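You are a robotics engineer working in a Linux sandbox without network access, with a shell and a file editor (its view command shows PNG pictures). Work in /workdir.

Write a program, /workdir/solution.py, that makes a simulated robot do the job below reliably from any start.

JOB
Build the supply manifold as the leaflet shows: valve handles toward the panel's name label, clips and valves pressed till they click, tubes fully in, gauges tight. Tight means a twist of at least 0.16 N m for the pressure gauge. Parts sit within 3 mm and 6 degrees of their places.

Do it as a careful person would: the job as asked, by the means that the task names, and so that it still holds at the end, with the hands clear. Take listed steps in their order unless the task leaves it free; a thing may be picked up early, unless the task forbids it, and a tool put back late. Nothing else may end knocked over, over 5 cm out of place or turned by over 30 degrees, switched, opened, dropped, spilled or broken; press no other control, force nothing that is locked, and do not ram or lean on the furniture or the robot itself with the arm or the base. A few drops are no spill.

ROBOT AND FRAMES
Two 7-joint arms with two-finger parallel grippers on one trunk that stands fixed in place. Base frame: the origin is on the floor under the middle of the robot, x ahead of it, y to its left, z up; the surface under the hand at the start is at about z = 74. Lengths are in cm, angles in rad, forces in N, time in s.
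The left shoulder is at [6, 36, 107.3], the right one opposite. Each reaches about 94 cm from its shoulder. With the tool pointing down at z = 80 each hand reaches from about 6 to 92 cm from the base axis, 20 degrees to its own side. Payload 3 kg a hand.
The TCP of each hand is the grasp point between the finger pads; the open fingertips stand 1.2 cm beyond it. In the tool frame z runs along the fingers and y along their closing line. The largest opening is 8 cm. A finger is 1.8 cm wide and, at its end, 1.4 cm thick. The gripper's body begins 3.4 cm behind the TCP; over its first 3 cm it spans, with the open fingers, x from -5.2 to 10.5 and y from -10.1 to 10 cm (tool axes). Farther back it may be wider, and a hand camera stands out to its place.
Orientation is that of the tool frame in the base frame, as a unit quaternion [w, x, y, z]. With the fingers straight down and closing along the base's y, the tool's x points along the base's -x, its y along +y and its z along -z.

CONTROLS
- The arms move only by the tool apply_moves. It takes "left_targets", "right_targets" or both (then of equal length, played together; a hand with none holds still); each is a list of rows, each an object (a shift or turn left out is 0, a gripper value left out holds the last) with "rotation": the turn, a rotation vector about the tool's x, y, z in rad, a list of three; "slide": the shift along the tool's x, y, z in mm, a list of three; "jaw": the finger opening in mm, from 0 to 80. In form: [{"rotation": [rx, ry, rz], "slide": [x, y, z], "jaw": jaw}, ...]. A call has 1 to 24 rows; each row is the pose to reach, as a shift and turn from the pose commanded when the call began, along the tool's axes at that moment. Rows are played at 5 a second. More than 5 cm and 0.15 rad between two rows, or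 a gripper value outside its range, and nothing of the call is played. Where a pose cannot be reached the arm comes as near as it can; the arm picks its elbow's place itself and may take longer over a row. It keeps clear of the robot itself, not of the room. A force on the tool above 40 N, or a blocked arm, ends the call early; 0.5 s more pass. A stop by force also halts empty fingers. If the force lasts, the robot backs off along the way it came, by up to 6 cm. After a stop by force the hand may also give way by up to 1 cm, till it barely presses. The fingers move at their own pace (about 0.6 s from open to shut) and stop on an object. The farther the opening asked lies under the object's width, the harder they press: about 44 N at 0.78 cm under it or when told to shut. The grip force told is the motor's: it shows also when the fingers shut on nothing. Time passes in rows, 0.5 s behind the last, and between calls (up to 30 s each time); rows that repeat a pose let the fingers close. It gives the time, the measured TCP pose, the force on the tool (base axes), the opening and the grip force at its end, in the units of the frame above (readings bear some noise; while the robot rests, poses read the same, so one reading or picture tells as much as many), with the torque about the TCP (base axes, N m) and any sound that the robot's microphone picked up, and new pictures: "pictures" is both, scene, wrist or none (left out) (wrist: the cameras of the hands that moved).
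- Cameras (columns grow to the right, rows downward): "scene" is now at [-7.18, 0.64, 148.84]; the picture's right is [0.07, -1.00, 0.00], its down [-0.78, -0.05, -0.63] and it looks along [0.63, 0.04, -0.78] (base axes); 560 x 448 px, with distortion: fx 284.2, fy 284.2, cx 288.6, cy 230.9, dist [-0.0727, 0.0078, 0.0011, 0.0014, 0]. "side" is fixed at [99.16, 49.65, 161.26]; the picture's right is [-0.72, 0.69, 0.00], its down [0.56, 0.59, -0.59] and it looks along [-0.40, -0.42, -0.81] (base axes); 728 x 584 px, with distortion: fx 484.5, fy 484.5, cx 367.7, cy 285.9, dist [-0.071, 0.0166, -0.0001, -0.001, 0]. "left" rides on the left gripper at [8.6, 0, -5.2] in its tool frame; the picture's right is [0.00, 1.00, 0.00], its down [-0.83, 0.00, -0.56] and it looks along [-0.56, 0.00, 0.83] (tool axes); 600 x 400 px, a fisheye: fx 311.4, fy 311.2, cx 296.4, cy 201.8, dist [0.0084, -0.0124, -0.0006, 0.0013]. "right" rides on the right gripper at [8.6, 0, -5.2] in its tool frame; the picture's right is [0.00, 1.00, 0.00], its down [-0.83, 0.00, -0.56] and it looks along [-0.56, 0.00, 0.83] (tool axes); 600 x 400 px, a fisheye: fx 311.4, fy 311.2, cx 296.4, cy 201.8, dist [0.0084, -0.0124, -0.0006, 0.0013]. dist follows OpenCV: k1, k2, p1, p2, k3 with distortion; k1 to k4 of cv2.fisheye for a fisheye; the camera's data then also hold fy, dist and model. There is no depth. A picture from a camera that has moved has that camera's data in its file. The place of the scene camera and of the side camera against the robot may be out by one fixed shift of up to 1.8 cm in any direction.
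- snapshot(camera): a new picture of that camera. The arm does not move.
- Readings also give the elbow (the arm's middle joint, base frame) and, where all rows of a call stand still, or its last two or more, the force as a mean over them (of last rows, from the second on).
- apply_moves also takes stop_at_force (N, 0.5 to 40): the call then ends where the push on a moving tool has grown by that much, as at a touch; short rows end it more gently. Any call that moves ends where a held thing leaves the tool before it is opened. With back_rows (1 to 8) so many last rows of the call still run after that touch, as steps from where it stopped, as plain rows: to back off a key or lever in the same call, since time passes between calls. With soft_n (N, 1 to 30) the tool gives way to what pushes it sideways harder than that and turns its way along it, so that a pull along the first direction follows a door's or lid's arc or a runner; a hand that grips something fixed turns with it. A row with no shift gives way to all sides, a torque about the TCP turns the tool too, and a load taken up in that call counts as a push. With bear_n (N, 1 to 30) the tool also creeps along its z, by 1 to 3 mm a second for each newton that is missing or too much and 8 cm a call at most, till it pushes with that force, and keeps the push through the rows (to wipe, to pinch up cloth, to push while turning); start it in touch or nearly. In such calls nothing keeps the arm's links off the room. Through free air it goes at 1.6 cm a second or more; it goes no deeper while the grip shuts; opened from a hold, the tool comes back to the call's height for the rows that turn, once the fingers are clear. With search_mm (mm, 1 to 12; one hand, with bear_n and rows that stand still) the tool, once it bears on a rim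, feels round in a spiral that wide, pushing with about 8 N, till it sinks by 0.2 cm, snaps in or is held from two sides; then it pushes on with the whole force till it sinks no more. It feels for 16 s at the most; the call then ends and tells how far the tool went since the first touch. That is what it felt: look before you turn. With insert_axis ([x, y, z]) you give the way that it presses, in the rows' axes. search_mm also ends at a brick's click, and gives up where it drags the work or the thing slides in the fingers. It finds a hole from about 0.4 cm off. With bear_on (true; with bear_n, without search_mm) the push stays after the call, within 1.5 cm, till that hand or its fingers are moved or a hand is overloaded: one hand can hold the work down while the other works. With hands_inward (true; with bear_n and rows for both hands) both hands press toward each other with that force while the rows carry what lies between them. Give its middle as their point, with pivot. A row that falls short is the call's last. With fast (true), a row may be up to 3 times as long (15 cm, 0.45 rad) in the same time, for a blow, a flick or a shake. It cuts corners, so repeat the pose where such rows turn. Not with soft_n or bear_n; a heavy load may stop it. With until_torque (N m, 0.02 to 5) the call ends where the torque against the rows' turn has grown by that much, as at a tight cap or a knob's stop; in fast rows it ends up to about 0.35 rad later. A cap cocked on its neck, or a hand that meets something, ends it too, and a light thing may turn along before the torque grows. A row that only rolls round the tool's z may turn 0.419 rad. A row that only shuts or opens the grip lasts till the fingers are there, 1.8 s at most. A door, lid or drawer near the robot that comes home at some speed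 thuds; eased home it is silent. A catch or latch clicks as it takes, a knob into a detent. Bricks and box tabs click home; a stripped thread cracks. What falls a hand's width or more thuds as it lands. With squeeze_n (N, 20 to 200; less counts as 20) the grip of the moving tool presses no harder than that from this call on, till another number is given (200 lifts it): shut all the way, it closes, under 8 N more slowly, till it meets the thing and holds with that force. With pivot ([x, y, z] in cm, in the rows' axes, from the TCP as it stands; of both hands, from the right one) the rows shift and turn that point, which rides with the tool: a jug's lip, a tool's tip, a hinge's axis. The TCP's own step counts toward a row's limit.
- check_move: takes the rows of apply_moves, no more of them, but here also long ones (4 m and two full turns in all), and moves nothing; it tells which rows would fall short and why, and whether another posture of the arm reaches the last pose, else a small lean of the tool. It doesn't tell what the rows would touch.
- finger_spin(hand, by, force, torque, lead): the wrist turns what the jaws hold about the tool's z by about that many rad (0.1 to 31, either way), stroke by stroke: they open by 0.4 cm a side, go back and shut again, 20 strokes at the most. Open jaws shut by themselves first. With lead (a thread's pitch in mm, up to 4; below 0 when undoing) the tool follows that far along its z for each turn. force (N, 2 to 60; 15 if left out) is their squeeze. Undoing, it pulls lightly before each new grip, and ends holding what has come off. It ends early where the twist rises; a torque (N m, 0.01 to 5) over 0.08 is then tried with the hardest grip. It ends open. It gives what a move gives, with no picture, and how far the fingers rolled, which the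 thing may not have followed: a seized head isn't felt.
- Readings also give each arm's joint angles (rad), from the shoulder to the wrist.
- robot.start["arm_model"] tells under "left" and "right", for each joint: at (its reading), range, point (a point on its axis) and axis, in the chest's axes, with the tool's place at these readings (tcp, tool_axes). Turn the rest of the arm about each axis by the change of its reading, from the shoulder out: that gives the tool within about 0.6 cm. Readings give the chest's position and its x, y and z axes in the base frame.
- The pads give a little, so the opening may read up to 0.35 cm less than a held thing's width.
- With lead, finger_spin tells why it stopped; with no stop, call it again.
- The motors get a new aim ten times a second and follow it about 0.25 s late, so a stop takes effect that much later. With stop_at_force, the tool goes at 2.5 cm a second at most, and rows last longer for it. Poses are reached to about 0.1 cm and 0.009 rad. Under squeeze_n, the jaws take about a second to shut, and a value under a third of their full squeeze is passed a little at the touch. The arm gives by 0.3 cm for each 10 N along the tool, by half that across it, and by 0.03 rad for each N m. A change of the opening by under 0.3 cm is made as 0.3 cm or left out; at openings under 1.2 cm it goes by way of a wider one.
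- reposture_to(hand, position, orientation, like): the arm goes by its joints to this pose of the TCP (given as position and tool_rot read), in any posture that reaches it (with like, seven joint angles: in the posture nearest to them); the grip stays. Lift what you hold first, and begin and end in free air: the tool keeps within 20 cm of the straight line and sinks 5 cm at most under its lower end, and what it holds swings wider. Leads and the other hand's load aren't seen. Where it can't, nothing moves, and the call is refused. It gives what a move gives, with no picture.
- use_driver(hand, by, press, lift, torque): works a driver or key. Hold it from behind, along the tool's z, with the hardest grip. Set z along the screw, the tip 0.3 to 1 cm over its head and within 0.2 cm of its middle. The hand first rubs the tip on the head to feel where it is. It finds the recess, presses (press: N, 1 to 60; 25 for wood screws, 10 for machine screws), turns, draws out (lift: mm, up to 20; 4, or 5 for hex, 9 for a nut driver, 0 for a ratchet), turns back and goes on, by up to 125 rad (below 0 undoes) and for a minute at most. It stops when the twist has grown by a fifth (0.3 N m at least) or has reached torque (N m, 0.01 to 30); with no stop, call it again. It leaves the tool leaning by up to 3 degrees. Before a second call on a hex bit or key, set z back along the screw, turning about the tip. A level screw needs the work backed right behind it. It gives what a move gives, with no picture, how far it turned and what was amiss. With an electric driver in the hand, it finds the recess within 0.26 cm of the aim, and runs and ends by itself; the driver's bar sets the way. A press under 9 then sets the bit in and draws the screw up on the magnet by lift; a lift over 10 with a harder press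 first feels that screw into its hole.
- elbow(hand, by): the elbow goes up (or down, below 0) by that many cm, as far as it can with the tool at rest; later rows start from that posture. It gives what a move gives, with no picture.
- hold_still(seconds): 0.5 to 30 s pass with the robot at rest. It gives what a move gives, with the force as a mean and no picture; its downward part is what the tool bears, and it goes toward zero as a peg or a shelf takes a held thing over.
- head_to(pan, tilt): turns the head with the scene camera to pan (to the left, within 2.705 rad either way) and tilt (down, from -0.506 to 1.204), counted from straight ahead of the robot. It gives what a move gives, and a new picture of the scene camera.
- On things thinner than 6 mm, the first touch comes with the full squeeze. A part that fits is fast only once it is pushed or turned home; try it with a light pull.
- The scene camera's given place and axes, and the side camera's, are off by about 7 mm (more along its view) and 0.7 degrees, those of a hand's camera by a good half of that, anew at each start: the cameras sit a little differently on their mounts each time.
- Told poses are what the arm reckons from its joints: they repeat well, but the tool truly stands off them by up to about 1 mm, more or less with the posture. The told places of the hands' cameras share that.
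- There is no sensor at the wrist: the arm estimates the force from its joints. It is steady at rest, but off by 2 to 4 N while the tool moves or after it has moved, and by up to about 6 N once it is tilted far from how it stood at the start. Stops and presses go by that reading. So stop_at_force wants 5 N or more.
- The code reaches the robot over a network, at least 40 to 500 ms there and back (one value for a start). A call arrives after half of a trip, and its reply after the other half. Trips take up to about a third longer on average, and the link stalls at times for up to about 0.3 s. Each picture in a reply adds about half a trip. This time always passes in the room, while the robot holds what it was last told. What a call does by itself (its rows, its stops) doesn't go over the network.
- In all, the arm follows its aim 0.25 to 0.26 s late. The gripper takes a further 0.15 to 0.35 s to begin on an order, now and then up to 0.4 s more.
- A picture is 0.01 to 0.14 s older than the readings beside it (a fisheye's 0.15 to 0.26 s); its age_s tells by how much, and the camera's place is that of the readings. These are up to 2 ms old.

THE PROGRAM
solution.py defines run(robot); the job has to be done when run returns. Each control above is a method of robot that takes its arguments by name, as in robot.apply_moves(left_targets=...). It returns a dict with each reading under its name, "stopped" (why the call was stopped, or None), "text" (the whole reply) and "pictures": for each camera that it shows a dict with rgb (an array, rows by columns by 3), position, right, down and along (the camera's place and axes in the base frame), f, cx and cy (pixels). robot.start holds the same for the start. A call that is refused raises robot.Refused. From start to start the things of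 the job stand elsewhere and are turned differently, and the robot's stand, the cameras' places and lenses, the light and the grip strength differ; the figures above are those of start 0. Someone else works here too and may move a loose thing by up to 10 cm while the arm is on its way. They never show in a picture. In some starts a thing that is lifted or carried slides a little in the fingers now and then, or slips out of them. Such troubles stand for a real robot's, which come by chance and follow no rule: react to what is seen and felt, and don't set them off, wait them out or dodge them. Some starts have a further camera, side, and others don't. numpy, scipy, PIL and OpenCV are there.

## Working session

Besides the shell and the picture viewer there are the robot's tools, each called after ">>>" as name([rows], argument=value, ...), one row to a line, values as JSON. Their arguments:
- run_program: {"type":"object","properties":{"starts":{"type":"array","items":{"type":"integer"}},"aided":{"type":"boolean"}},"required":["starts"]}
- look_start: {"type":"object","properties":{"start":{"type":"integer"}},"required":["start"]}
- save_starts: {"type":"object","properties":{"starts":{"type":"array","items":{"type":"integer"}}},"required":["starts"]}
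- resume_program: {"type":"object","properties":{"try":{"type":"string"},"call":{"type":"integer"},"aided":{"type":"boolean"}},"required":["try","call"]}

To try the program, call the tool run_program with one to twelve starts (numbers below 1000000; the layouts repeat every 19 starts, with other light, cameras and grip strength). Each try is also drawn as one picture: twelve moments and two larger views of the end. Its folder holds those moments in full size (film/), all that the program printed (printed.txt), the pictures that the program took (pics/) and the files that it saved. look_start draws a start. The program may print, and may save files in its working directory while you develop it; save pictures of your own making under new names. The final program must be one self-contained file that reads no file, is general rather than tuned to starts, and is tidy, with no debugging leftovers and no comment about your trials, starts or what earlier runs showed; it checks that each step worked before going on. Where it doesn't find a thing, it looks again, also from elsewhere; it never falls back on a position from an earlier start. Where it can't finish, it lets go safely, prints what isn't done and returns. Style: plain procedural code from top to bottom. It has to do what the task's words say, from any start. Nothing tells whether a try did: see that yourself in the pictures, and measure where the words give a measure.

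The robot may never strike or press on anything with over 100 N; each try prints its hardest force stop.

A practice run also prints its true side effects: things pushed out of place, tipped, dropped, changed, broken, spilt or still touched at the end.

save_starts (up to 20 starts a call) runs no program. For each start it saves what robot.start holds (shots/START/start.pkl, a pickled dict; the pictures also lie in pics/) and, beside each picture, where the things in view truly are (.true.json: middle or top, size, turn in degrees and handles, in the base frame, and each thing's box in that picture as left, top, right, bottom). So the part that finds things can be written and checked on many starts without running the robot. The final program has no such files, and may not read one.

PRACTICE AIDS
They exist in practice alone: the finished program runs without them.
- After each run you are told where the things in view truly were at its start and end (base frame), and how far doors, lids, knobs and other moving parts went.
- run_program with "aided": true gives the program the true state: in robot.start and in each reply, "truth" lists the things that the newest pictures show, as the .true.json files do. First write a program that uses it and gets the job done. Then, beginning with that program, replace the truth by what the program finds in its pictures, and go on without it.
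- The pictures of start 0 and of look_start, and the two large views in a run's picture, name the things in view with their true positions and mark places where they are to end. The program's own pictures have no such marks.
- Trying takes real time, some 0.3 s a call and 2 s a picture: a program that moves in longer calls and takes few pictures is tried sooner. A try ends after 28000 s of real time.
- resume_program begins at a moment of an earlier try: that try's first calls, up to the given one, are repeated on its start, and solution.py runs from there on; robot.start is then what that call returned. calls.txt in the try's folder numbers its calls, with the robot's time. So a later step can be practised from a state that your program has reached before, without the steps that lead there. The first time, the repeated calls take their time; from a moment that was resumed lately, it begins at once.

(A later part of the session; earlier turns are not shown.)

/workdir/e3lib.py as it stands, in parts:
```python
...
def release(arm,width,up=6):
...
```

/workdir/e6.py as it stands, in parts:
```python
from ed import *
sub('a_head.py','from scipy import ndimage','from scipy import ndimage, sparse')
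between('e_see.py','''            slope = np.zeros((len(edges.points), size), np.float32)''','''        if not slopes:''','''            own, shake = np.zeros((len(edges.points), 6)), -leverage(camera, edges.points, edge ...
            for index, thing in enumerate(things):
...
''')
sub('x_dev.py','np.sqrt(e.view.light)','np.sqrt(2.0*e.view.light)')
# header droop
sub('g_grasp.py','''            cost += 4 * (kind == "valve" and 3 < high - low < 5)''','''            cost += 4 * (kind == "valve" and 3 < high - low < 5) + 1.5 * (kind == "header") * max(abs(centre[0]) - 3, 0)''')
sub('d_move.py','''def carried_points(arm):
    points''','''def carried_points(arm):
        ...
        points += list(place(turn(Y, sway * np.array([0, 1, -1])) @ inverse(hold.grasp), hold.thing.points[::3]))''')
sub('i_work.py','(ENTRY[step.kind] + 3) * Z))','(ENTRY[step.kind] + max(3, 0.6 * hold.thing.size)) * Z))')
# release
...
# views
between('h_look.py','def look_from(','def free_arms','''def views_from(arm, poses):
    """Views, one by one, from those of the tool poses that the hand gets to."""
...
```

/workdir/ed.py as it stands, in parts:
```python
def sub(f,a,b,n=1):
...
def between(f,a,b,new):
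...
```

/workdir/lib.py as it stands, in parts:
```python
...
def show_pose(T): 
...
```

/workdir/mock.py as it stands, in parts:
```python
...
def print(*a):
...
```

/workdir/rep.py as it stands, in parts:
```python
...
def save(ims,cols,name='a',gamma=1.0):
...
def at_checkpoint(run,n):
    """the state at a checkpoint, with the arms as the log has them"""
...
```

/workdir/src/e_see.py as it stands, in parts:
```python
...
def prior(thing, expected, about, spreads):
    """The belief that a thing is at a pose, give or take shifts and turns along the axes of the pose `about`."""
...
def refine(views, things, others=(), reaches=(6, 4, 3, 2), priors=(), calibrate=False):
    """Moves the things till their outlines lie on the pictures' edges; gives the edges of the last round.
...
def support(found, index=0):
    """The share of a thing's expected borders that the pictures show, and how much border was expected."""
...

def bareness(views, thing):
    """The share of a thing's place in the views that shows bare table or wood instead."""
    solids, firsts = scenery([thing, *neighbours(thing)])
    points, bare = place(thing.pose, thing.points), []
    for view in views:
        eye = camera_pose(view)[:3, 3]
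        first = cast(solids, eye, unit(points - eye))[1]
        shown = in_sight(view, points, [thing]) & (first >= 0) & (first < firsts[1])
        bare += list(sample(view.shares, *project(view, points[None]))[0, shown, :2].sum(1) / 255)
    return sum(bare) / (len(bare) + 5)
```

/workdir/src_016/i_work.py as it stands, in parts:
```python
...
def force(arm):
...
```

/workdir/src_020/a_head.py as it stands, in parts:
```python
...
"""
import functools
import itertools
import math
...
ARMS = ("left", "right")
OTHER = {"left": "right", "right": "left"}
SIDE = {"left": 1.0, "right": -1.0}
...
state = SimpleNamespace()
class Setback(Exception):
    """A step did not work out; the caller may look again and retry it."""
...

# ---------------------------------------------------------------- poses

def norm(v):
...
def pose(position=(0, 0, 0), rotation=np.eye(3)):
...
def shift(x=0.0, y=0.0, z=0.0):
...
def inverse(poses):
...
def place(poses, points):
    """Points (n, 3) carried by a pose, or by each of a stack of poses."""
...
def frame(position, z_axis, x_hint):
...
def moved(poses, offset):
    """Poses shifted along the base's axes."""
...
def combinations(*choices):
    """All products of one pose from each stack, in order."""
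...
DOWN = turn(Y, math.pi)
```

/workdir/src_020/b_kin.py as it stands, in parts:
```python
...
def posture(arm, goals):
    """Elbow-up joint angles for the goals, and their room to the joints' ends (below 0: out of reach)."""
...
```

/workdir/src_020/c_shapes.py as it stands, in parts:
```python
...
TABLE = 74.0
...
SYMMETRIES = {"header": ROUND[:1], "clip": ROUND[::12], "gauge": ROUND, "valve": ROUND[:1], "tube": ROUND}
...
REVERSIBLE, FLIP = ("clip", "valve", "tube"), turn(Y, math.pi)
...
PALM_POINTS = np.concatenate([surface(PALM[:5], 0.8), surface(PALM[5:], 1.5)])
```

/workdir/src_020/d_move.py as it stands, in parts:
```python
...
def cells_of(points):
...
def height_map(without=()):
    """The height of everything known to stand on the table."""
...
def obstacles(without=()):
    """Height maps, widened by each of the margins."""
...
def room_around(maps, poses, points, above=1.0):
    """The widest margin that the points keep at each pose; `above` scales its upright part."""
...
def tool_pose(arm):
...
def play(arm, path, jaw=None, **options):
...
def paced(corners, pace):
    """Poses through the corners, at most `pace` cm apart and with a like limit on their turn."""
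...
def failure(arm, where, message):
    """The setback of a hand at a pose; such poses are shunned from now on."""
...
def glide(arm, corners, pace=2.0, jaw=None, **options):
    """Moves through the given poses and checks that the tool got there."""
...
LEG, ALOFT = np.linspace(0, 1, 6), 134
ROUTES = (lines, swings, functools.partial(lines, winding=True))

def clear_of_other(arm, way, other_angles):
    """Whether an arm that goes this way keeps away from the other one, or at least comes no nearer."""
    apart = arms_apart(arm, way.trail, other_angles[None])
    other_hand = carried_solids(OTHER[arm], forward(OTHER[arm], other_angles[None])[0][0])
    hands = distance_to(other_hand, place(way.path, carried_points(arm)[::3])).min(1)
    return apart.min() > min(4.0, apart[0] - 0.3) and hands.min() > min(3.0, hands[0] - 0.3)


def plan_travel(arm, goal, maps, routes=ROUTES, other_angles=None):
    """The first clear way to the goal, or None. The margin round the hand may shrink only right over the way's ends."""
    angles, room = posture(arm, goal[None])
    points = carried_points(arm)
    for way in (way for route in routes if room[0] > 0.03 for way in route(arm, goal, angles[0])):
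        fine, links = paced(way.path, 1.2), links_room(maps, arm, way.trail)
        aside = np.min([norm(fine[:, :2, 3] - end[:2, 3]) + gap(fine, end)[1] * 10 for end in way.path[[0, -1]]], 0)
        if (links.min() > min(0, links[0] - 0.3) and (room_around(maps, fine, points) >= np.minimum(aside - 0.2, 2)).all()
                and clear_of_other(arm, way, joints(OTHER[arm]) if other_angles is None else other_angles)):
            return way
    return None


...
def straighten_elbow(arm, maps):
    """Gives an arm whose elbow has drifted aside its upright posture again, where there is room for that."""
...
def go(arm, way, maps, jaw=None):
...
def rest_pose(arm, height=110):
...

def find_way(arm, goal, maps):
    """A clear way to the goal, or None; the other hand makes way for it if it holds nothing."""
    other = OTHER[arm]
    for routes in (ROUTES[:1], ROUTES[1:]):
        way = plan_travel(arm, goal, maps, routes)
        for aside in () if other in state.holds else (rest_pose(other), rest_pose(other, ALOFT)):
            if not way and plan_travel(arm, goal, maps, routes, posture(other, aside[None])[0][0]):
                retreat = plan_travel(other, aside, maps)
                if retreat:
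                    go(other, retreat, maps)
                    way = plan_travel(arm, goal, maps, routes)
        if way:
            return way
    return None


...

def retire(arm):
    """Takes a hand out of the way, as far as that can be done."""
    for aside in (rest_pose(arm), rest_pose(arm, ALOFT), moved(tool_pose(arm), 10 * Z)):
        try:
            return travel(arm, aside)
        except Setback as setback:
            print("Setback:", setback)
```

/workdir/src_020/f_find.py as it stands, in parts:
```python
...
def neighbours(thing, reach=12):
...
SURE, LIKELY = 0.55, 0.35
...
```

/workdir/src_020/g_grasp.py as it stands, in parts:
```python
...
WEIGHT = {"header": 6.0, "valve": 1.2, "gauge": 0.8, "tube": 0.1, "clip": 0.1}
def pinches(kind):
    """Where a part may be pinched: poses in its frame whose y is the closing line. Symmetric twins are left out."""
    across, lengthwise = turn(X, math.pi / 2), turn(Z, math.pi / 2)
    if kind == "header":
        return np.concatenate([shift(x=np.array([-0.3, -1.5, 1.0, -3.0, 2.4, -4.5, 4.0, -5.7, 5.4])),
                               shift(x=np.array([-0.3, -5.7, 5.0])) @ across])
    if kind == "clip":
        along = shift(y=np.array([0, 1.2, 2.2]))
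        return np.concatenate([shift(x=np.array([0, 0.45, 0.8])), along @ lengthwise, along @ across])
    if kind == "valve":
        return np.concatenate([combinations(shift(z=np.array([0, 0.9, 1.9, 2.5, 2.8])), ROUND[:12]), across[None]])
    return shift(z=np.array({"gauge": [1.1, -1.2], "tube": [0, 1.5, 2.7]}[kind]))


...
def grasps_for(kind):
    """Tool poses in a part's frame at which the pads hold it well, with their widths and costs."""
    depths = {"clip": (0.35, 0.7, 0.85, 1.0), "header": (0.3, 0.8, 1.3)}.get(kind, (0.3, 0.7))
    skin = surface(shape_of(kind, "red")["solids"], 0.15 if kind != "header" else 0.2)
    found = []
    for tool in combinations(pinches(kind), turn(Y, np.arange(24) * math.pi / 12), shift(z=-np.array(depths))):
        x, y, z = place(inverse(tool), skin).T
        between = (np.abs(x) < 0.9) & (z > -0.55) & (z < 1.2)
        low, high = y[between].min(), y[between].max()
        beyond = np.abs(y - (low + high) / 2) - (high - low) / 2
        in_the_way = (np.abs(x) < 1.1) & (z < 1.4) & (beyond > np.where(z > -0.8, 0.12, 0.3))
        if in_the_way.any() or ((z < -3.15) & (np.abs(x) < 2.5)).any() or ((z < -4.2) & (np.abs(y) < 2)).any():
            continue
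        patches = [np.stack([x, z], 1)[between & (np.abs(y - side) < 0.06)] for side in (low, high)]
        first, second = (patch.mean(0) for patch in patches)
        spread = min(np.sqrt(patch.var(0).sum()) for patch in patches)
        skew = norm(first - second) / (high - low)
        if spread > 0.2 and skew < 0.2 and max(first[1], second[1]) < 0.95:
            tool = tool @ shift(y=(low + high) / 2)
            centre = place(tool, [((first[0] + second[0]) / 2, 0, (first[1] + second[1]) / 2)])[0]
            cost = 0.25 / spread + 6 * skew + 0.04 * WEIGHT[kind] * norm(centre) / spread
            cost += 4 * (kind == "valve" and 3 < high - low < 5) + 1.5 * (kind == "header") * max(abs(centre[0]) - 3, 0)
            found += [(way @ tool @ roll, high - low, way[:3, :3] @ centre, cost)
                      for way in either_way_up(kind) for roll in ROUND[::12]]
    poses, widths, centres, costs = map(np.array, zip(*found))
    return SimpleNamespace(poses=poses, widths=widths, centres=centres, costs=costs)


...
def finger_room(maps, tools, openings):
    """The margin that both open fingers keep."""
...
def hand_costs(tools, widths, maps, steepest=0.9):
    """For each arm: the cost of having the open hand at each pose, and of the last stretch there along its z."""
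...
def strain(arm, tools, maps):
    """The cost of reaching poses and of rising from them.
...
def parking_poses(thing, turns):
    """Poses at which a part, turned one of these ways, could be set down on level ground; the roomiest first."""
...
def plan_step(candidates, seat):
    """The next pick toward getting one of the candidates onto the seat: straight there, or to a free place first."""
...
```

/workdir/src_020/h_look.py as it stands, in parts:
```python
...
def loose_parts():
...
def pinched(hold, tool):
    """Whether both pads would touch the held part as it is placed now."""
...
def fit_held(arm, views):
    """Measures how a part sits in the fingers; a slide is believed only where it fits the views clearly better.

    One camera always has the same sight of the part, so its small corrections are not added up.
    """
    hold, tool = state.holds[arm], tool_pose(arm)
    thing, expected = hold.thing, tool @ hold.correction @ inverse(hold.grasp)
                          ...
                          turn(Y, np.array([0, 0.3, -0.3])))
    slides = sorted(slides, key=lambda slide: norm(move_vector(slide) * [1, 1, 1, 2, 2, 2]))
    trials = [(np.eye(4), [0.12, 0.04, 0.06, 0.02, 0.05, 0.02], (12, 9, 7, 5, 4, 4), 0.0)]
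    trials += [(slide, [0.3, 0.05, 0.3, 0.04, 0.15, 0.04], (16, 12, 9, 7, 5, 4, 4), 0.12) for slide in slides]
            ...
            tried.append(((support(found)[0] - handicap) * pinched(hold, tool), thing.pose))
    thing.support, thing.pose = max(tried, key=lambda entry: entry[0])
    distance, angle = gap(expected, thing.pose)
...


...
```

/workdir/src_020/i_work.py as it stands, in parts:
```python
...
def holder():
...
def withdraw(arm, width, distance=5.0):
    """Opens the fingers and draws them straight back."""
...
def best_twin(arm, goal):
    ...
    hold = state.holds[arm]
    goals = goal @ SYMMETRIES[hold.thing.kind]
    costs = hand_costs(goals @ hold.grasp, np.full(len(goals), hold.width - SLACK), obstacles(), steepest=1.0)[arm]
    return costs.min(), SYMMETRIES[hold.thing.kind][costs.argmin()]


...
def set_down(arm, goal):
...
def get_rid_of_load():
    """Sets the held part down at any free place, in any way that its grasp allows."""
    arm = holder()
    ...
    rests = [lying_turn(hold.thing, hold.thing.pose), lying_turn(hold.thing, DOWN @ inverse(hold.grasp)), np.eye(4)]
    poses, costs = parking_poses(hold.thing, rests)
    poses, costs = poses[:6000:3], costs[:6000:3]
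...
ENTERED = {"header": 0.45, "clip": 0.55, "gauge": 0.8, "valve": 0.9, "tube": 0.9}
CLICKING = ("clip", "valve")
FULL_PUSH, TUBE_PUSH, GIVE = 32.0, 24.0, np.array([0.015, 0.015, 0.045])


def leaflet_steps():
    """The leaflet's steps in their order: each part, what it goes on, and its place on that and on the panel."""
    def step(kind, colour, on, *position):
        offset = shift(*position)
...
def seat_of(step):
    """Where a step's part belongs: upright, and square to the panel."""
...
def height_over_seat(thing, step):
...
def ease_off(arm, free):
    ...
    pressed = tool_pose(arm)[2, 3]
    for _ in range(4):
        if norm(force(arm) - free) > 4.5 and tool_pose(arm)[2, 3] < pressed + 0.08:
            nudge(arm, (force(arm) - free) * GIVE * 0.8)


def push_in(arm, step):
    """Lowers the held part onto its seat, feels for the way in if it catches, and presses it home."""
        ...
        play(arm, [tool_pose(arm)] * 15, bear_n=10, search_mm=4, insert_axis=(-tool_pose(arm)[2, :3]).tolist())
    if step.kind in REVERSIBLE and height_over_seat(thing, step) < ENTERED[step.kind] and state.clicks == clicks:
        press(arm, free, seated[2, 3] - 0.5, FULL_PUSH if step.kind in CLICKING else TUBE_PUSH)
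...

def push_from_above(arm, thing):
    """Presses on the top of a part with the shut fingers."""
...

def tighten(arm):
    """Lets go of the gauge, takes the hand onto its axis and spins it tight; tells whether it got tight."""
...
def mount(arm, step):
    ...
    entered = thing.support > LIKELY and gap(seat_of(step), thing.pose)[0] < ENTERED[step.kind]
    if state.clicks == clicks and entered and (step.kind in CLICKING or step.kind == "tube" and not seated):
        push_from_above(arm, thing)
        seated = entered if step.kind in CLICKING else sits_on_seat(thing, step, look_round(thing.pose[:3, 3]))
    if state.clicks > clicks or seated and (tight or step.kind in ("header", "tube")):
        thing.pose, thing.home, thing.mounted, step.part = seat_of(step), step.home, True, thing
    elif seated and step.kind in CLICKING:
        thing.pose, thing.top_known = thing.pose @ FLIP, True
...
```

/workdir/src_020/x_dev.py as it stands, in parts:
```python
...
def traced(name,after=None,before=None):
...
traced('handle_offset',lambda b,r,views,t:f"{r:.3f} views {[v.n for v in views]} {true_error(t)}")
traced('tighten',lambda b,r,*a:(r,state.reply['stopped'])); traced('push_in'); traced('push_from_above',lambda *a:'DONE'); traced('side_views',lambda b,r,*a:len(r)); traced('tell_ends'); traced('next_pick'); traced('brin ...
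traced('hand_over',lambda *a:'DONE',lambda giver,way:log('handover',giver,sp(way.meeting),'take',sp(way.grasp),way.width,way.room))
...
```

```bash
cd /workdir && cat > e7.py <<'EOF'
from ed import *
# 1. no pressing with empty fingers
between('i_work.py','def push_from_above','def tighten','')
between('i_work.py','    if state.clicks == clicks and entered and (step.kind in CLICKING','    if state.clicks > clicks or seated','')
sub('i_work.py','    elif seated and step.kind in CLICKING:','    elif entered and step.kind in CLICKING:')
sub('x_dev.py'," traced('push_from_above',lambda *a:'DONE');","")
# 2. clips, putting down
sub('g_grasp.py','"clip": (0.35, 0.7, 0.85, 1.0)','"clip": (0.35, 0.8, 1.0)')
sub('i_work.py','''    goals = goal @ SYMMETRIES[hold.thing.kind]
''','''    goals = moved(goal, 0.12 * Z) @ SYMMETRIES[hold.thing.kind]
''')
between('i_work.py','    poses, costs = parking_poses(hold.thing, rests)','# ------','''    poses, crowding = (part[:6000:3] for part in parking_poses(hold.thing, rests))
    for lift in (0, 0.3, 1.0, 2.5):
        goals = moved(poses, lift * Z)
        costs = crowding + hand_costs(goals @ hold.grasp, np.full(len(goals), hold.width), obstacles(), steepest=1.1)[arm]
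        if np.isfinite(costs).any():
            return set_down(arm, goals[costs.argmin()])
    raise Setback(f"there is no place to set the {hold.thing.kind} down")


def let_go():
    """Lowers the held part till it touches whatever is under it, and releases it there."""
    arm = holder()
    with contextlib.suppress(Setback):
        glide(arm, moved(tool_pose(arm), (TABLE - tool_pose(arm)[2, 3]) * Z), 0.3, stop_at_force=7)
    withdraw(arm, state.holds[arm].width)


''')
sub('a_head.py','import functools\n','import contextlib\nimport functools\n')
sub('i_work.py','''    for _ in range(4):
        try:
            if state.holds:
                get_rid_of_load()
''','''    for release in (get_rid_of_load, get_rid_of_load, get_rid_of_load, let_go):
        try:
            if state.holds:
                release()
''')
# 4. narrower berth as a last resort
sub('d_move.py','def clear_of_other(arm, way, other_angles):','def clear_of_other(arm, way, other_angles, berth=2.0):')
sub('d_move.py','apart.min() > min(4.0, apart[0] - 0.3) and hands.min() > min(3.0, hands[0] - 0.3)','apart.min() > min(2 * berth, apart[0] - 0.3) and hands.min() > min(1.5 * berth, hands[0] - 0.3)')
sub('d_move.py','''def plan_travel(arm, goal, maps, routes=ROUTES, other_angles=None):
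    """The first clear way to the goal, or None. The margin round the hand may shrink only right over the way's ends."""''','''def plan_travel(arm, goal, maps, berth, routes=ROUTES, other_angles=None):
    """The first clear way to the goal, or None. The berth round the hand may shrink only right over the way's ends."""''')
sub('d_move.py','np.minimum(aside - 0.2, 2)).all()','np.minimum(aside - 0.2, berth)).all()')
sub('d_move.py','if other_angles is None else other_angles)):','if other_angles is None else other_angles, berth)):')
between('d_move.py','def find_way','def retire','''def find_way(arm, goal, maps, berth):
    """A clear way to the goal, or None; the other hand makes way for it if it holds nothing."""
    other = OTHER[arm]
    for routes in (ROUTES[:1], ROUTES[1:]):
        way = plan_travel(arm, goal, maps, berth, routes)
        for aside in () if other in state.holds else (rest_pose(other), rest_pose(other, ALOFT)):
            if not way and plan_travel(arm, goal, maps, berth, routes, posture(other, aside[None])[0][0]):
                retreat = plan_travel(other, aside, maps, berth)
                if retreat:
                    go(other, retreat, maps)
                    way = plan_travel(arm, goal, maps, berth, routes)
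        if way:
            return way
    return None


def travel(arm, goal, jaw=None, detours=True):
    """Takes the hand through free air to the goal; if need be by way of the open middle, or with a narrower berth."""
    maps = obstacles()
    straighten_elbow(arm, maps)
    for berth in (2.0, 1.0):
        way = find_way(arm, goal, maps, berth)
        detour = detours and not way and find_way(arm, shift(52, SIDE[arm] * 22, 102) @ DOWN, maps, berth)
        if detour:
            go(arm, detour, maps)
            way = find_way(arm, goal, maps, berth)
        if way:
            return go(arm, way, maps, jaw)
    raise failure(arm, goal, f"no clear way for the {arm} hand")


''')
# 5. axial pinch of the gauge
sub('g_grasp.py','''    return shift(z=np.array({"gauge": [1.1, -1.2], "tube": [0, 1.5, 2.7]}[kind]))
''','''    if kind == "gauge":
        return np.array([shift(z=1.1), shift(z=-1.2), across])
    return shift(z=np.array([0, 1.5, 2.7]))
''')
sub('g_grasp.py','''            cost += 4 * (kind == "valve" and 3 < high - low < 5) + 1.5 * (kind == "header") * max(abs(centre[0]) - 3, 0)
''','''            cost += 4 * (kind == "valve" and 3 < high - low < 5) + 4 * (kind == "gauge" and abs(tool[2, 1]) > 0.5)
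            cost += 1.5 * (kind == "header") * max(abs(centre[0]) - 3, 0)
''')
EOF
python3 e7.py && cat rep.py && cat t33.py && python3 ev.py 020_start393 2 3 | cut -c1-220 | head -40
```

```text
"""offline replay helpers for executor runs"""
from lib import *
from crop import picfiles
def records(run):
    out={}
    with open(f'/workdir/runs/{run}/views.pkl','rb') as f:
        while True:
            try: r=pickle.load(f); out[r['n']]=r
            except EOFError: return out
def things_of(light):
    out=[]
    for t in light:
        n=new_thing(t['kind'],t['colour'],t['pose']); vars(n).update(t); out.append(n)
    return out
def open_state(run,n=None):
    fs=sorted(glob.glob(f'/workdir/runs/{run}/state*.pkl')); f=[x for x in fs if n is None or int(x[-8:-4])<=n][-1:] or fs[:1]
    d=pickle.load(open(f[0],'rb')); vars(state).update(d); state.things=things_of(d['things']); state.panel=state.things[d['panel']]; state.lost=[]
    state.ground=(cv2.imdecode(d['ground'],-1)/100+70).astype(np.float32); state.steps=leaflet_steps()
    for s,i in zip(state.steps,d['parts']): s.part=None if i is None else state.things[i]
    state.holds={a:SimpleNamespace(**dict(h,thing=state.things[h['thing']])) for a,h in d['holds'].items()}
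_cache={}
def view_at(run,n,world=True):
    """the view n; with world, also the state as it was when that was taken"""
    if run not in _cache: _cache[run]=records(run),picfiles(run)
    r=_cache[run][0][n]
    if world:
        open_state(run,n); state.things=things_of(r['things']); state.panel=[t for t in state.things if t.kind=='panel'][0]; state.mount=dict(r['mount'])
        state.holds={a:SimpleNamespace(thing=state.things[i],grasp=g,width=w) for a,(i,g,w) in r['holds'].items()}
        state.reply={}
        for a,T in r['tool'].items():
            x,y,z,w=Rotation.from_matrix(T[:3,:3]).as_quat(); state.reply[a+'_position']=T[:3,3]; state.reply[a+'_tool_rot']=[w,x,y,z]
    v=new_view(r['arm'],load_pic(_cache[run][1][n]),r['hands'],[(state.things[i] if world else None,s) for i,s in r['loads']]); v.n=n
    return read_colours(v)
def flat(v,T,w,res):
    xs,ys=np.meshgrid(np.arange(-w*res,w*res+1)/res,-np.arange(-w*res,w*res+1)/res)
    P=place(T,np.stack([xs,ys,0*xs],-1).reshape(-1,3)).reshape(xs.shape+(3,)); c,r=project(v,P)
    return cv2.remap((v.rgb*state.gain[v.camera]).clip(0,255).astype(np.uint8),c.astype(np.float32),r.astype(np.float32),cv2.INTER_CUBIC)
def save(ims,cols,name='a',gamma=1.0):
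    ims=list(ims)
    while len(ims)%cols: ims.append(0*ims[0])
    im=np.vstack([np.hstack(ims[i:i+cols]) for i in range(0,len(ims),cols)])
    cv2.imwrite(f'/workdir/v/{name}.png',(255*(im[...,::-1]/255)**gamma).astype(np.uint8))
import re
def at_checkpoint(run,n):
    """the state at a checkpoint, with the arms as the log has them"""
    R=records(run); view_at(run,max(k for k in R if k<=n+1)); open_state(run,n); state.clicks=0
    for l in open(f'/workdir/runs/{run}/log.txt'):
        m=re.match(r'  #(\d+) [\d.]+ \w+ ([lr]) .* o=([\d.-]+) .* q=(\[.*?\])',l)
        if m and int(m[1])<=n:
            arm={'l':'left','r':'right'}[m[2]]; q=np.array(eval(m[4])); T=forward(arm,q[None])[0][0]; T[:3,3]=eval(re.search(r'p=(\[.*?\])',l)[1])
            x,y,z,w=Rotation.from_matrix(T[:3,:3]).as_quat()
            state.reply.update({arm+'_opening':float(m[3]),arm+'_joint angles':q,arm+'_position':T[:3,3],arm+'_tool_rot':[w,x,y,z]})
from rep import *
at_checkpoint('020_start395',444)
c=[t for t in loose_parts() if t.kind=='gauge'][0]; print(np.round(c.pose,2),c.support)
g=grasps_for('gauge'); T=combinations(c.pose@SYMMETRIES['gauge'],g.poses); W=np.tile(g.widths,24); maps=obstacles([c])
ok=(T[:,2,2]<-0.62)&(np.abs(T[:,2,1])<0.55); T,W=T[ok],W[ok]
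f=finger_room(maps,T,W+0.9); p=room_around(maps,T,PALM_POINTS)
print(len(T),np.unique(f,return_counts=True),np.unique(p,return_counts=True),((f>0)&(p>0)).sum())
h=height_map([c]); r,cc=cells_of(c.pose[:3,3]); sub=h[r-90:r+90,cc-90:cc+90]
im=cv2.applyColorMap(np.uint8(np.clip((sub-74)*20,0,255)),cv2.COLORMAP_TURBO)[...,::-1].copy()
a,b=cells_of(place(c.pose,c.points)); im[a-r+90,b-cc+90]=255
im=cv2.resize(im[::-1,::-1],(600,600),interpolation=cv2.INTER_NEAREST)
R=records('020_start395'); ns=[n for n in R if 430<n<460]; 
v=view_at('020_start395',ns[-3]); save([np.vstack([cv2.resize(v.rgb[::-1,::-1],(900,600))]),np.pad(im,((0,0),(0,300),(0,0)))],2)
>> plan_step: 13.0s cost inf
  #415 1037.8 repos l  {'position': [79.28, 45.82, 95.91], 'orientation': [-0.02, 0.48, 0.88, 0.01], 'like': [-0.12, 0.74, 0.0, 1.26, -0.05, 1.17, -1.1]} -> p=[79.27, 45.82, 95.88] F=[-0.6, 1.2, -0.5] o=6.8 g=0.0 | 
search: lacking {}
!! advance: found no valve that can be taken
      == checkpoint 416
      astray: t0.77/9 v0.84/106 | [-0.1  -0.03 -0.12] r[ 0.1 -1.8  0.6]
      handle_offset: -0.020 views [419]  T[err [ 0.05 -0.06 -0.23] dyaw 4 tilt 79/80 z 75.5]
>> plan_step: 2.8s cost 13.0 valve at [83.27 39.67 75.47] r[ 54.4 -59.8  37. ] left w2.60 grasp [0.29 0.08 2.8 ] r[ 119.3   15.7 -119.3] lean 12 way None mounting False goal [ 58.   -13.    75.38] r[ 88.6 -41.7  68.8]
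  #429 1075.8 apply l 13r [ -96.    30.3 -142.8] 1.48 j-1  -> p=[65.43, 29.93, 95.89] F=[0.7, 0.6, -0.6] o=6.8 g=0.0 | 
  #430 1079.0 apply l 12r [ -32.4 -119.5 -112.9] 1.35 j-1  -> p=[52.04, 21.94, 101.98] F=[0.9, 0.7, 0.2] o=6.8 g=0.0 | 
!! advance: no clear way for the left hand
      == checkpoint 430
      plan_step: 4.8s cost 13.0 valve at [83.27 39.67 75.47] r[ 54.4 -59.8  37. ] left w2.60 grasp [0.29 0.08 2.8 ] r[ 11.8 -89.4  11.8] lean 12 way None mounting False goal [ 67.   -11.5   75.38] r[ 30.5 -84.7  -0.5]
      == checkpoint 431
>> plan_step: 4.8s cost 13.0 valve at [83.27 39.67 75.47] r[ 54.4 -59.8  37. ] left w2.60 grasp [0.29 0.08 2.8 ] r[ 11.8 -89.4  11.8] lean 12 way None mounting False goal [ 67.   -11.5   75.38] r[ 30.5 -84.7  -0.5]
  #431 1085.2 apply l 2r [ 0.4  0.6 -0.2] 0.0 j-1  -> p=[52.06, 22.06, 101.97] F=[0.2, 0.7, -1.1] o=6.8 g=0.0 | 
!! advance: no clear way for the left hand
      == checkpoint 431
      plan_step: 7.6s cost 9.4 valve at [83.27 39.67 75.47] r[ 54.4 -59.8  37. ] left w2.60 grasp [0.48 0.13 2.99] r[159.8  21.  -66.2] lean 34 way None mounting False goal [ 67.   -11.5   76.96] r[  0.   0. 180.]
      astray: t0.48/1 v0.79/86 | [ 0.04 -0.05  0.  ] r[ 0.6  2.  -0.3]
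```

```bash
cd /workdir && export OMP_NUM_THREADS=1 OPENBLAS_NUM_THREADS=1 && cat lib.py | head -30; cat > t37.py <<'EOF'
from rep import *
import time
np.set_printoptions(suppress=True,precision=2,linewidth=200)
at_checkpoint('020_start395',444); state.failed=[]
c=[t for t in loose_parts() if t.kind=='gauge']; print([t.pose[:3,3] for t in c])
g=grasps_for('gauge'); print(len(g.poses),np.unique(g.widths.round(1),return_counts=True), g.costs.min(), g.costs[np.abs(g.poses[:,2,1])>0.5].min())
step=[s for s in state.steps if not s.part][0]; print(step.kind)
t=time.time(); p=plan_step(c,seat_of(step)); print(time.time()-t,p.cost)
if np.isfinite(p.cost): print(p.arm,p.width,p.mounting,p.way,p.goal,(p.thing.pose@p.grasp))
EOF
python3 t37.py; cat t32.py
```

```text
"""dev: loads the solution's parts into this module"""
import glob as _g, os as _o
for _f in sorted(_g.glob('/workdir/src/[a-w]_*.py')):
    exec(compile(open(_f).read(),_f,'exec'))
import json,pickle,glob,time,sys
from PIL import Image
from montage import montage
def load_pic(path):
    d=json.load(open(path[:-4]+'.json')); d['rgb']=np.array(Image.open(path).convert('RGB')); d['path']=path
    return d
def truth_of(n):
    for cam in ('scene','side','left','right'):
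        p=f'/workdir/shots/{n%19}/pics/000_{cam}.true.json'
        if _o.path.exists(p):
            t=json.load(open(p))['things']
            if len(t)>=16: return t
    return json.load(open(f'/workdir/shots/{n%19}/pics/000_scene.true.json'))['things']
PAL=np.array([(40,140,60),(235,205,160),(255,170,0),(255,0,255),(255,0,0),(0,60,255),(0,0,0),(255,255,255),(128,128,128)],float)
def reset():
    state.mount={k:np.eye(4) for k in ('left','right','scene')}; state.gain={}
    state.table=np.array([box((80,0,73),(90,150,2),'green')],SOLID)
TOLD=frame((8.68,0,-5.11),(-0.563,0,0.8265),Y)
def run_views(run):
    """views of a run that saved shots.pkl"""
    d=f'/workdir/runs/{run}'
    S=pickle.load(open(d+'/shots.pkl','rb'))
    fs=[f for f in sorted(glob.glob(d+'/pics/*.png')) if ('left' in f or 'right' in f) and '/000_' not in f]
    pics=[load_pic(f) for f in fs]; views=[]
    for s in S:
        p=min(pics,key=lambda p:norm(np.subtract(p['position'],s['position']))+norm(np.subtract(p['along'],s['along']))) if 'rgb' not in s else s
[array([ 68.2 , -26.25,  76.07])]
232 (array([2.1, 4.2, 4.4]), array([40, 96, 96])) 0.4748397741142463 4.3561340946511296
gauge
0.23156118392944336 inf
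from rep import *
at_checkpoint('020_start395',444)
step=[s for s in state.steps if not s.part][0]; seat=seat_of(step); print('seat',show_pose(seat),'panel',show_pose(state.panel.pose))
c=[t for t in loose_parts() if t.kind=='gauge']; print([show_pose(t.pose) for t in c])
g=grasps_for('gauge'); ok=mountable('gauge'); print(ok.sum(), g.widths[ok])
T=combinations(seat@SYMMETRIES['gauge'],g.poses[ok]); maps=obstacles(c)
print('fing',np.unique(finger_room(maps,T,np.full(len(T),4.16+0.9)),return_counts=True),'palm',np.unique(room_around(maps,T,PALM_POINTS),return_counts=True))
for arm in ARMS:
    a,r=posture(arm,T); print(arm,r.max(),links_room(maps,arm,a).max(),np.isfinite(strain(arm,T,maps)).sum())
for t in state.things:
    if norm(t.pose[:2,3]-seat[:2,3])<16: print(t.kind,t.colour,t.mounted,show_pose(t.pose))
print({k:v.min() for k,v in wishes_for(c[0],seat,True).items()},{k:v.min() for k,v in access(c[0],c[0].pose).items()})
for t in state.things:
    if norm(t.pose[:2,3]-c[0].pose[:2,3])<16: print(t.kind,t.colour,t.mounted,show_pose(t.pose))
print(state.left,state.front)
at_checkpoint('020_start397',440)
arm='right'; print(joints(arm),joints('left'),tool_pose('left')[:3,3], joint_room(arm,joints(arm)))
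maps=obstacles()
for goal in (shift(52,-22,102)@DOWN,):
    angles,room=posture(arm,goal[None]); points=carried_points(arm)
    for route in ROUTES:
        ways=list(route(arm,goal,angles[0])); print(route,len(ways))
        for way in ways[:8]:
            fine, links = paced(way.path, 1.2), links_room(maps, arm, way.trail)
            aside = np.min([norm(fine[:, :2, 3] - end[:2, 3]) + gap(fine, end)[1] * 10 for end in way.path[[0, -1]]], 0)
            print(round(way.path[:,2,3].max()),links.min().round(1),links[0].round(1),np.nonzero(room_around(maps, fine, points) < np.minimum(aside - 0.2, 2))[0][:9],clear_of_other(arm,way,joints('left')),arms_apart(arm,way.trail,joints('left')[None]).round(1)[::4])
```

```bash
cd /workdir && export OMP_NUM_THREADS=1 OPENBLAS_NUM_THREADS=1 && cat > t37.py <<'EOF'
from rep import *
np.set_printoptions(suppress=True,precision=2,linewidth=200)
at_checkpoint('020_start395',444); state.failed=[]
c=[t for t in loose_parts() if t.kind=='gauge'][0]; print(c.pose)
for t in state.things:
    if norm(t.pose[:2,3]-c.pose[:2,3])<30 and t.kind in('leaflet','panel','board'): print(t.kind,show_pose(t.pose))
g=grasps_for('gauge'); T=combinations(c.pose@SYMMETRIES['gauge'],g.poses); W=np.tile(g.widths,24); ax=np.tile(np.abs(g.poses[:,2,1])>0.5,24); maps=obstacles([c])
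ok=(T[:,2,2]<-0.4)&(np.abs(T[:,2,1])<0.7); T,W,ax=T[ok],W[ok],ax[ok]
f=finger_room(maps,T,W+0.9); p=room_around(maps,T,PALM_POINTS)
for a in (False,True):
    m=ax==a; print(a,m.sum(),np.unique(f[m],return_counts=True),np.unique(p[m],return_counts=True),((f>0)&(p>0)&m).sum())
m=(f>0)&(p>0)
print(np.c_[W[m],f[m],p[m],T[m,2,2],T[m,2,1]][:20])
for arm in ARMS: print(strain(arm,T[m],maps)[:20] if m.any() else None)
h=height_map([c]); r,cc=cells_of(c.pose[:3,3]); sub=h[r-90:r+90,cc-90:cc+90]
im=cv2.applyColorMap(np.uint8(np.clip((sub-74)*20,0,255)),cv2.COLORMAP_TURBO)[...,::-1].copy()
a,b=cells_of(place(c.pose,c.points)); im[a-r+90,b-cc+90]=255
save([cv2.resize(im[::-1,::-1],(540,540),interpolation=cv2.INTER_NEAREST)],1)
EOF
python3 t37.py
```

```text
[[ -0.96   0.    -0.29  68.2 ]
 [ -0.29  -0.01   0.96 -26.25]
 [  0.     1.     0.01  76.07]
 [  0.     0.     0.     1.  ]]
leaflet [ 71.51 -10.83  74.33] yaw -1.1 tilt 29.8
panel [ 51.16 -13.14  74.05] yaw 174.9 tilt 0.0
board [ 52.45 -39.53  73.96] yaw 90.8 tilt 0.2
False 500 (array([0. , 0.1]), array([496,   4])) (array([0.]), array([500])) 0
True 864 (array([0.]), array([864])) (array([0.]), array([864])) 0
[]
None
None
```

View /workdir/v/a.png

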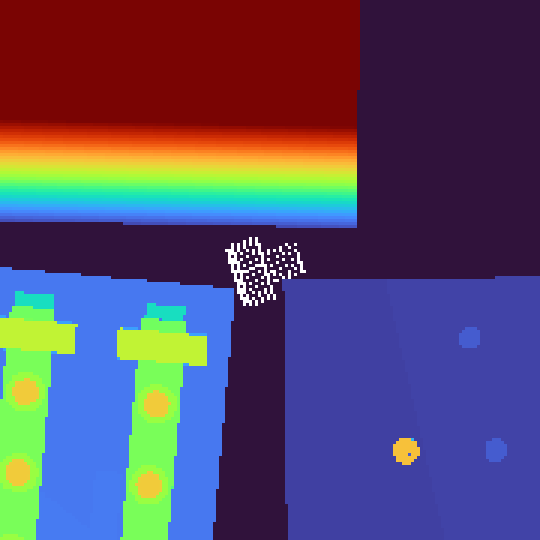

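```bash
cd /workdir && cat t35.py; echo ------; cat t34.py
```

```text
from rep import *
import rep
for a in '019_383:807 019_384:682 019_384:759 019_387:874 020_392:772 020_388:161 019_387:608 019_387:102 019_391:298'.split():
    run,n=a.split(':'); run=run[:3]+'_start'+run[4:]; rep._cache.clear(); v=view_at(run,int(n)); th=state.holds[v.camera].thing
    im=cv2.GaussianBlur((v.rgb*state.gain[v.camera]).astype(np.float32),(0,0),0.7); eye=camera_pose(v)[:3,3]
    P,N,O=outline(th,eye); P=P-N*3*norm(P-eye)[:,None]/311; ok=in_sight(v,P,[th]); solids=placed(th.pose,th.solids); first=cast(solids,eye,unit(P-eye))[1]; ok&=first==O
    c,r=(np.rint(x[ok]).astype(int) for x in project(v,P)); col=im[r,c]; want=th.solids['colour'][O[ok]]; sh=v.shares[r,c]; bad=sh[np.arange(len(r)),want]<100
    for w in set(want[bad]):
        b=bad&(want==w); q=col[b][np.argsort(col[b].sum(1))]
        print(a,th.kind,COLOURS[w],b.sum(),(want==w).sum(),[tuple(map(int,x.mean(0))) for x in np.array_split(q,min(3,len(q)))],[COLOURS[i] for i in np.unique(sh[b].argmax(1))])
------
from rep import *
import sys,os
out=[]
for d in sorted(glob.glob('/workdir/runs/0[12][90]_start*')):
    run=os.path.basename(d)
    if not os.path.exists(d+'/views.pkl') or not glob.glob(d+'/state*'): continue
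    R=records(run); _c=__import__('rep')._cache; _c.clear()
    L=open(d+'/log.txt').read().split('\n'); pic=None
    for i,l in enumerate(L):
        m=re.search(r'look \w+ pic (\d+)',l)
        if m: pic=int(m[1])
        if l.startswith('fit_held') and pic in R and R[pic]['arm'] in R[pic]['holds'] and (float(l.split()[3])<0.62 or 'DOUBT' in l or np.random.rand()<0.03) and 'side_views' not in L[i-2]:
            v=view_at(run,pic); arm=v.camera; hold=state.holds[arm]; th=hold.thing; tool=tool_pose(arm)
            found=refine([v],[th],neighbours(th,25),(12,9,7,5,4,4),[prior(th,th.pose,tool,[0.12, 0.04, 0.06, 0.02, 0.05, 0.02])])
            if not found: continue
            e=found[0]; g=(e.worth*(e.filled<0.4)).sum()/e.worth.sum(); s,b=support(found)
            if s<0.55: print(run[-3:],pic,f'{s:.2f}/{b:.0f} gains {g:.2f}',re.sub(r'fit_held: |moved in tool|now \[.*?\] r\[.*?\]|dyaw \S+| z \S+','',l)[:120],flush=True)
            else: out.append((th.kind,g))
for k in PARTS: print(k,np.round(np.percentile([g for kk,g in out if kk==k],[50,90,100]),2))
```

```bash
cd /workdir && cat > e8.py <<'EOF'
from ed import *
sub('e_see.py','''def bareness(views, thing):''','''def gainsaid(found):
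    """The share of the expected borders that lack their own material on the inner side."""
    wrong = sum(edges.worth[edges.filled < 0.4].sum() for edges in found)
    return (wrong + 1) / (sum(edges.worth.sum() for edges in found) + 1)


def bareness(views, thing):''')
between('h_look.py','    trials = [(np.eye(4), [0.12','    thing.support, thing.pose = max(tried','''    trials = [(np.eye(4), [0.12, 0.04, 0.06, 0.02, 0.025 + 0.005 * WEIGHT[thing.kind], 0.02], (12, 9, 7, 5, 4, 4), 0.0)]
    trials += [(slide, [0.3, 0.05, 0.3, 0.04, 0.15, 0.04], (16, 12, 9, 7, 5, 4, 4), 0.12) for slide in slides]
    tried = [(0.25, thing.pose)]
    for slide, spreads, reaches, handicap in trials:
        thing.pose = tool @ slide @ inverse(tool) @ expected
        found = refine(views, [thing], neighbours(thing, 25), reaches, [prior(thing, thing.pose, tool, spreads)])
        tried.append(((support(found)[0] - handicap) * pinched(hold, tool), thing.pose))
        if not handicap and gainsaid(found) < 0.11:
            # Nothing speaks of a slide, even if the part's borders do not show against what is behind it.
            tried.append((0.45, tried[0][1]))
            break
        if tried[-1][0] > SURE:
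            break
''')
between('i_work.py','def push_in(arm, step):','    if step.kind in REVERSIBLE and height_over','''def feel_way_in(arm, step):
    """Lowers the held part onto its seat, and feels round for the way in if it catches.

    A tube is first lifted and tried at spots round about, since rubbing it on a valve would turn that.
    """
    above, thing = tool_pose(arm), state.holds[arm].thing
    drop, level = (height_over_seat(thing, step) + 0.1) * Z, frame((0, 0, 0), -Z, above[:3, 0])[:3, :2]
    for spot in SPOTS if step.kind == "tube" else SPOTS[:1]:
        start = moved(above, level @ spot)
        if any(spot):
            play(arm, [moved(tool_pose(arm), (above[2, 3] - tool_pose(arm)[2, 3]) * Z)] * 2 + [start] * 2)
        play(arm, paced(np.array([start, moved(start, -drop)]), 0.3), stop_at_force=8)
        if height_over_seat(thing, step) < ENTERED[step.kind]:
            return
    play(arm, [tool_pose(arm)] * 15, bear_n=10, search_mm=4, insert_axis=(-tool_pose(arm)[2, :3]).tolist())


def push_in(arm, step):
    """Brings the held part onto its seat and presses it home."""
    hold, free, clicks = state.holds[arm], force(arm), state.clicks
    thing = hold.thing
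    seated = moved(tool_pose(arm), -height_over_seat(thing, step) * Z)
    feel_way_in(arm, step)
''')
sub('i_work.py','''FULL_PUSH, TUBE_PUSH, GIVE = 32.0, 24.0, np.array([0.015, 0.015, 0.045])
''','''FULL_PUSH, TUBE_PUSH, GIVE = 32.0, 24.0, np.array([0.015, 0.015, 0.045])

# Shifts across the tool at which a tube is tried; more lie along its x, which the hand's camera sees as depth.
SPOTS = [(0, 0), (-0.14, 0), (0.13, 0), (-0.07, 0.12), (-0.07, -0.12), (-0.28, 0), (0.07, 0.12), (0.07, -0.12),
         (-0.21, 0.12), (-0.21, -0.12), (0.27, 0), (-0.42, 0), (-0.1, 0)]
''')
EOF
python3 e8.py; cat mock.py | head -70; cat allmock.sh; cat build.py
```

```text
"""kinematic mock of the robot: runs the whole job with perception stubbed. python3 mock.py layouts..."""
import sys,os,time,glob,pickle,builtins
for _f in sorted(glob.glob('/workdir/src/[a-w]_*.py')): exec(compile(open(_f).read(),_f,'exec'))
import json
from PIL import Image
RUNS={**{n:f'013_start{n}' for n in (3,7,8)},**{n:f'014_start{n}' for n in (0,1,2,4,5,6,9,10,11,12,13,14)},**{n:f'015_start{n}' for n in (15,16,17,18)}}
RNG=np.random.default_rng(int(os.environ.get("SEED",0))); V=os.environ.get('V')
np.set_printoptions(linewidth=220,suppress=True,legacy='1.25')
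class Mock:
    Refused=RuntimeError
    def __init__(s,start):
        s.start=start; s.q={a:np.array(start[a+'_joint angles']) for a in ARMS}; s.o={a:8.0 for a in ARMS}; s.t=0; s.calls=0; s.rep=0; s.big=0; s.wall=99; s.apart=99; s.room=9
    def reply(s,stopped=None):
        s.calls+=1; r=dict(stopped=stopped,text='',clock=s.t)
        for a in ARMS:
            T=forward(a,s.q[a][None])[0][0]; x,y,z,w=Rotation.from_matrix(T[:3,:3]).as_quat()
            r.update({a+'_position':T[:3,3],a+'_tool_rot':[w,x,y,z],a+'_joint angles':s.q[a],a+'_opening':s.o[a],a+'_wrist_force':np.zeros(3)})
        return r
    def apply_moves(s,**k):
        a='left' if 'left_targets' in k else 'right'; rows=k[a+'_targets']; assert 1<=len(rows)<=24,len(rows)
        T=tool_pose(a); P=np.array([T@moved(spin(r['rotation']),np.array(r['slide'])/10) for r in rows])
        d,g=gap(np.concatenate([T[None],P[:-1]]),P); assert d.max()<5 and g.max()<0.15,(d.max(),g.max())
        tr,room=follow(a,s.q[a],P[None]); s.q[a]=track(a,tr[:,-1],P[-1:],2)[0][0]; s.t+=0.2*len(rows)+0.7
        s.wall=min(s.wall,(state.left-link_balls(a,tr[0])[...,1]-LINK_RADII).min()); s.apart=min(s.apart,arms_apart(a,tr[0],s.q[OTHER[a]][None]).min()); s.room=min(s.room,room[0])
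        if room[0]<0: print('   OUT OF RANGE',a,np.round(s.q[a],2),np.round(P[-1][:3,3]))
        if 'jaw' in rows[-1] and not (a in state.holds and rows[-1]['jaw']==0): s.o[a]=rows[-1]['jaw']/10
        return s.reply()
    def reposture_to(s,hand,position,orientation,like): s.big+=np.abs(s.q[hand]-like).max()>0.45; s.q[hand]=np.array(like); s.rep+=1; s.t+=1.5; return s.reply()
    def finger_spin(s,**k): s.o[k['hand']]=6.4; return s.reply('twist')
def look(arm): return None
def check_surroundings(*a): pass
def fit_held(*a): pass
def fit_seat(*a): pass
def astray(*a): return []
def handle_offset(*a): return 0
def shut_on(arm,thing,width): state.robot.o[arm]=width; state.reply=state.robot.reply()
def press(*a): state.clicks+=1
def sits_on_seat(t,*a): t.support=1; return True
def search(*a):
    print('   search'); state.things+=state.lost; state.lost=[]
_plan=next_pick
def next_pick(step):
    p=_plan(step); t=p.thing; lean=math.degrees(math.acos(np.clip(-(t.pose@p.grasp)[2,2],-1,1)))
    if p.cost>5: OUT.append(f"{t.kind[0]}{p.arm[0].upper()}{p.cost:.0f}/{lean:.0f}"+(f"h{p.way.room:.1f}" if p.way else '')+('' if p.mounting else f">({p.goal[0,3]:.0f},{p.goal[1,3]:.0f})"))
    return p
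def print(*a):
    OUT.append('['+' '.join(map(str,a)).replace('A view is left out: no clear way for the','noview').strip()+']')
_failure=failure
def failure(arm,where,message):
    if V:
        import traceback
        maps=obstacles(); angles,room=posture(arm,where[None]); P=builtins.print
        P('  FAIL',message,[f.name for f in traceback.extract_stack()[-5:-1]],'from',np.round(tool_pose(arm)[:3,3]),np.round(joints(arm),2),'to',np.round(where[:3,3]),np.round(angles[0],2),np.round(room,2),'holds',list(state.holds),'other',np.round(tool_pose(OTHER[arm])[:3,3]))
        pts=carried_points(arm); why=[]
        for route in ROUTES[:2]:
          why.append('|')
          for w in list(route(arm,where,angles[0]))[:14]:
            fine=paced(w.path,1.2); lifting=np.min([norm(fine[:,:2,3]-end[:2,3])+gap(fine,end)[1]*10 for end in w.path[[0,-1]]],0); L=links_room(maps,arm,w.trail)
            why.append('H'*int(not (room_around(maps,fine,pts)>=np.minimum(lifting-0.2,2)).all())+'L'*int(L.min()<min(0,L[0]-.3))+'O'*int(not clear_of_other(arm,w,joints(OTHER[arm]))))
        P('     ',' '.join(why),'goal apart',arms_apart(arm,angles,joints(OTHER[arm])[None]).round(1),'hands',distance_to(carried_solids(OTHER[arm],tool_pose(OTHER[arm])),place(where,pts)).min().round(1),'room',room_around(maps,np.array([tool_pose(arm),where]),pts))
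    return _failure(arm,where,message)
def world(n):
    st=pickle.load(open(f'shots/{n}/start.pkl','rb')); robot=Mock(st); 
    state.reply=st; state.model={a:read_arm_model(a) for a in ARMS}; robot.start=dict(st,**robot.reply())
    begin(robot)
    for arm in ARMS: glide(arm, moved(tool_pose(arm), Z * max(0, 108 - tool_pose(arm)[2, 3])), 4.0, 8)
    for arm in ARMS: retire(arm)
    f=sorted(glob.glob(f'/workdir/runs/{RUNS[n]}/pics/*_scene.png'))[-1]; d=json.load(open(f[:-4]+'.json')); d['rgb']=np.array(Image.open(f).convert('RGB'))
    v=new_view('scene',d,None); state.gain['scene']=white_balance([v.rgb]); read_colours(v); find_table(v); state.things=find_leaflet(v); lay_ground(UNSEEN,2.0)
    if not os.environ.get('NOTOUR'): OUT.append(f'views {len(tour())}')
export OMP_NUM_THREADS=1 OPENBLAS_NUM_THREADS=1; (python3 mock.py 0 1 2 3 4 5 6 7 8 9 > a.txt 2>&1 & python3 mock.py 10 11 12 13 14 15 16 17 18 >b.txt 2>&1; wait); cat a.txt b.txt | sed 's/Setback: //g; s/no clear way for the/noway/g'
"""python3 build.py [--final] [--order 0,1,2] [--resume RUN CALL] [--extra file] [--quiet]"""
import sys,glob,base64
a=sys.argv[1:]
s='\n\n\n'.join(open(f).read().strip() for f in sorted(glob.glob('/workdir/src/[a-w]_*.py')))+'\n'
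if '--final' not in a:
    s+=open('/workdir/src/x_dev.py').read()
    s+=f"\nORDER={eval('['+a[a.index('--order')+1]+']') if '--order' in a else None}\nOVERLAYS={'--quiet' not in a}\nRESUME=None\n"
    if '--resume' in a:
        run,call=a[a.index('--resume')+1:][:2]
        s+=f"RESUME={base64.b64encode(open(f'/workdir/runs/{run}/state{int(call):04d}.pkl','rb').read())!r}\nRESUME_CALL={int(call)}\n"
    if '--extra' in a: s+=open(a[a.index('--extra')+1]).read()
open('/workdir/solution.py','w').write(s); compile(s,'solution.py','exec'); print(len(s.split('\n')),'lines')
```

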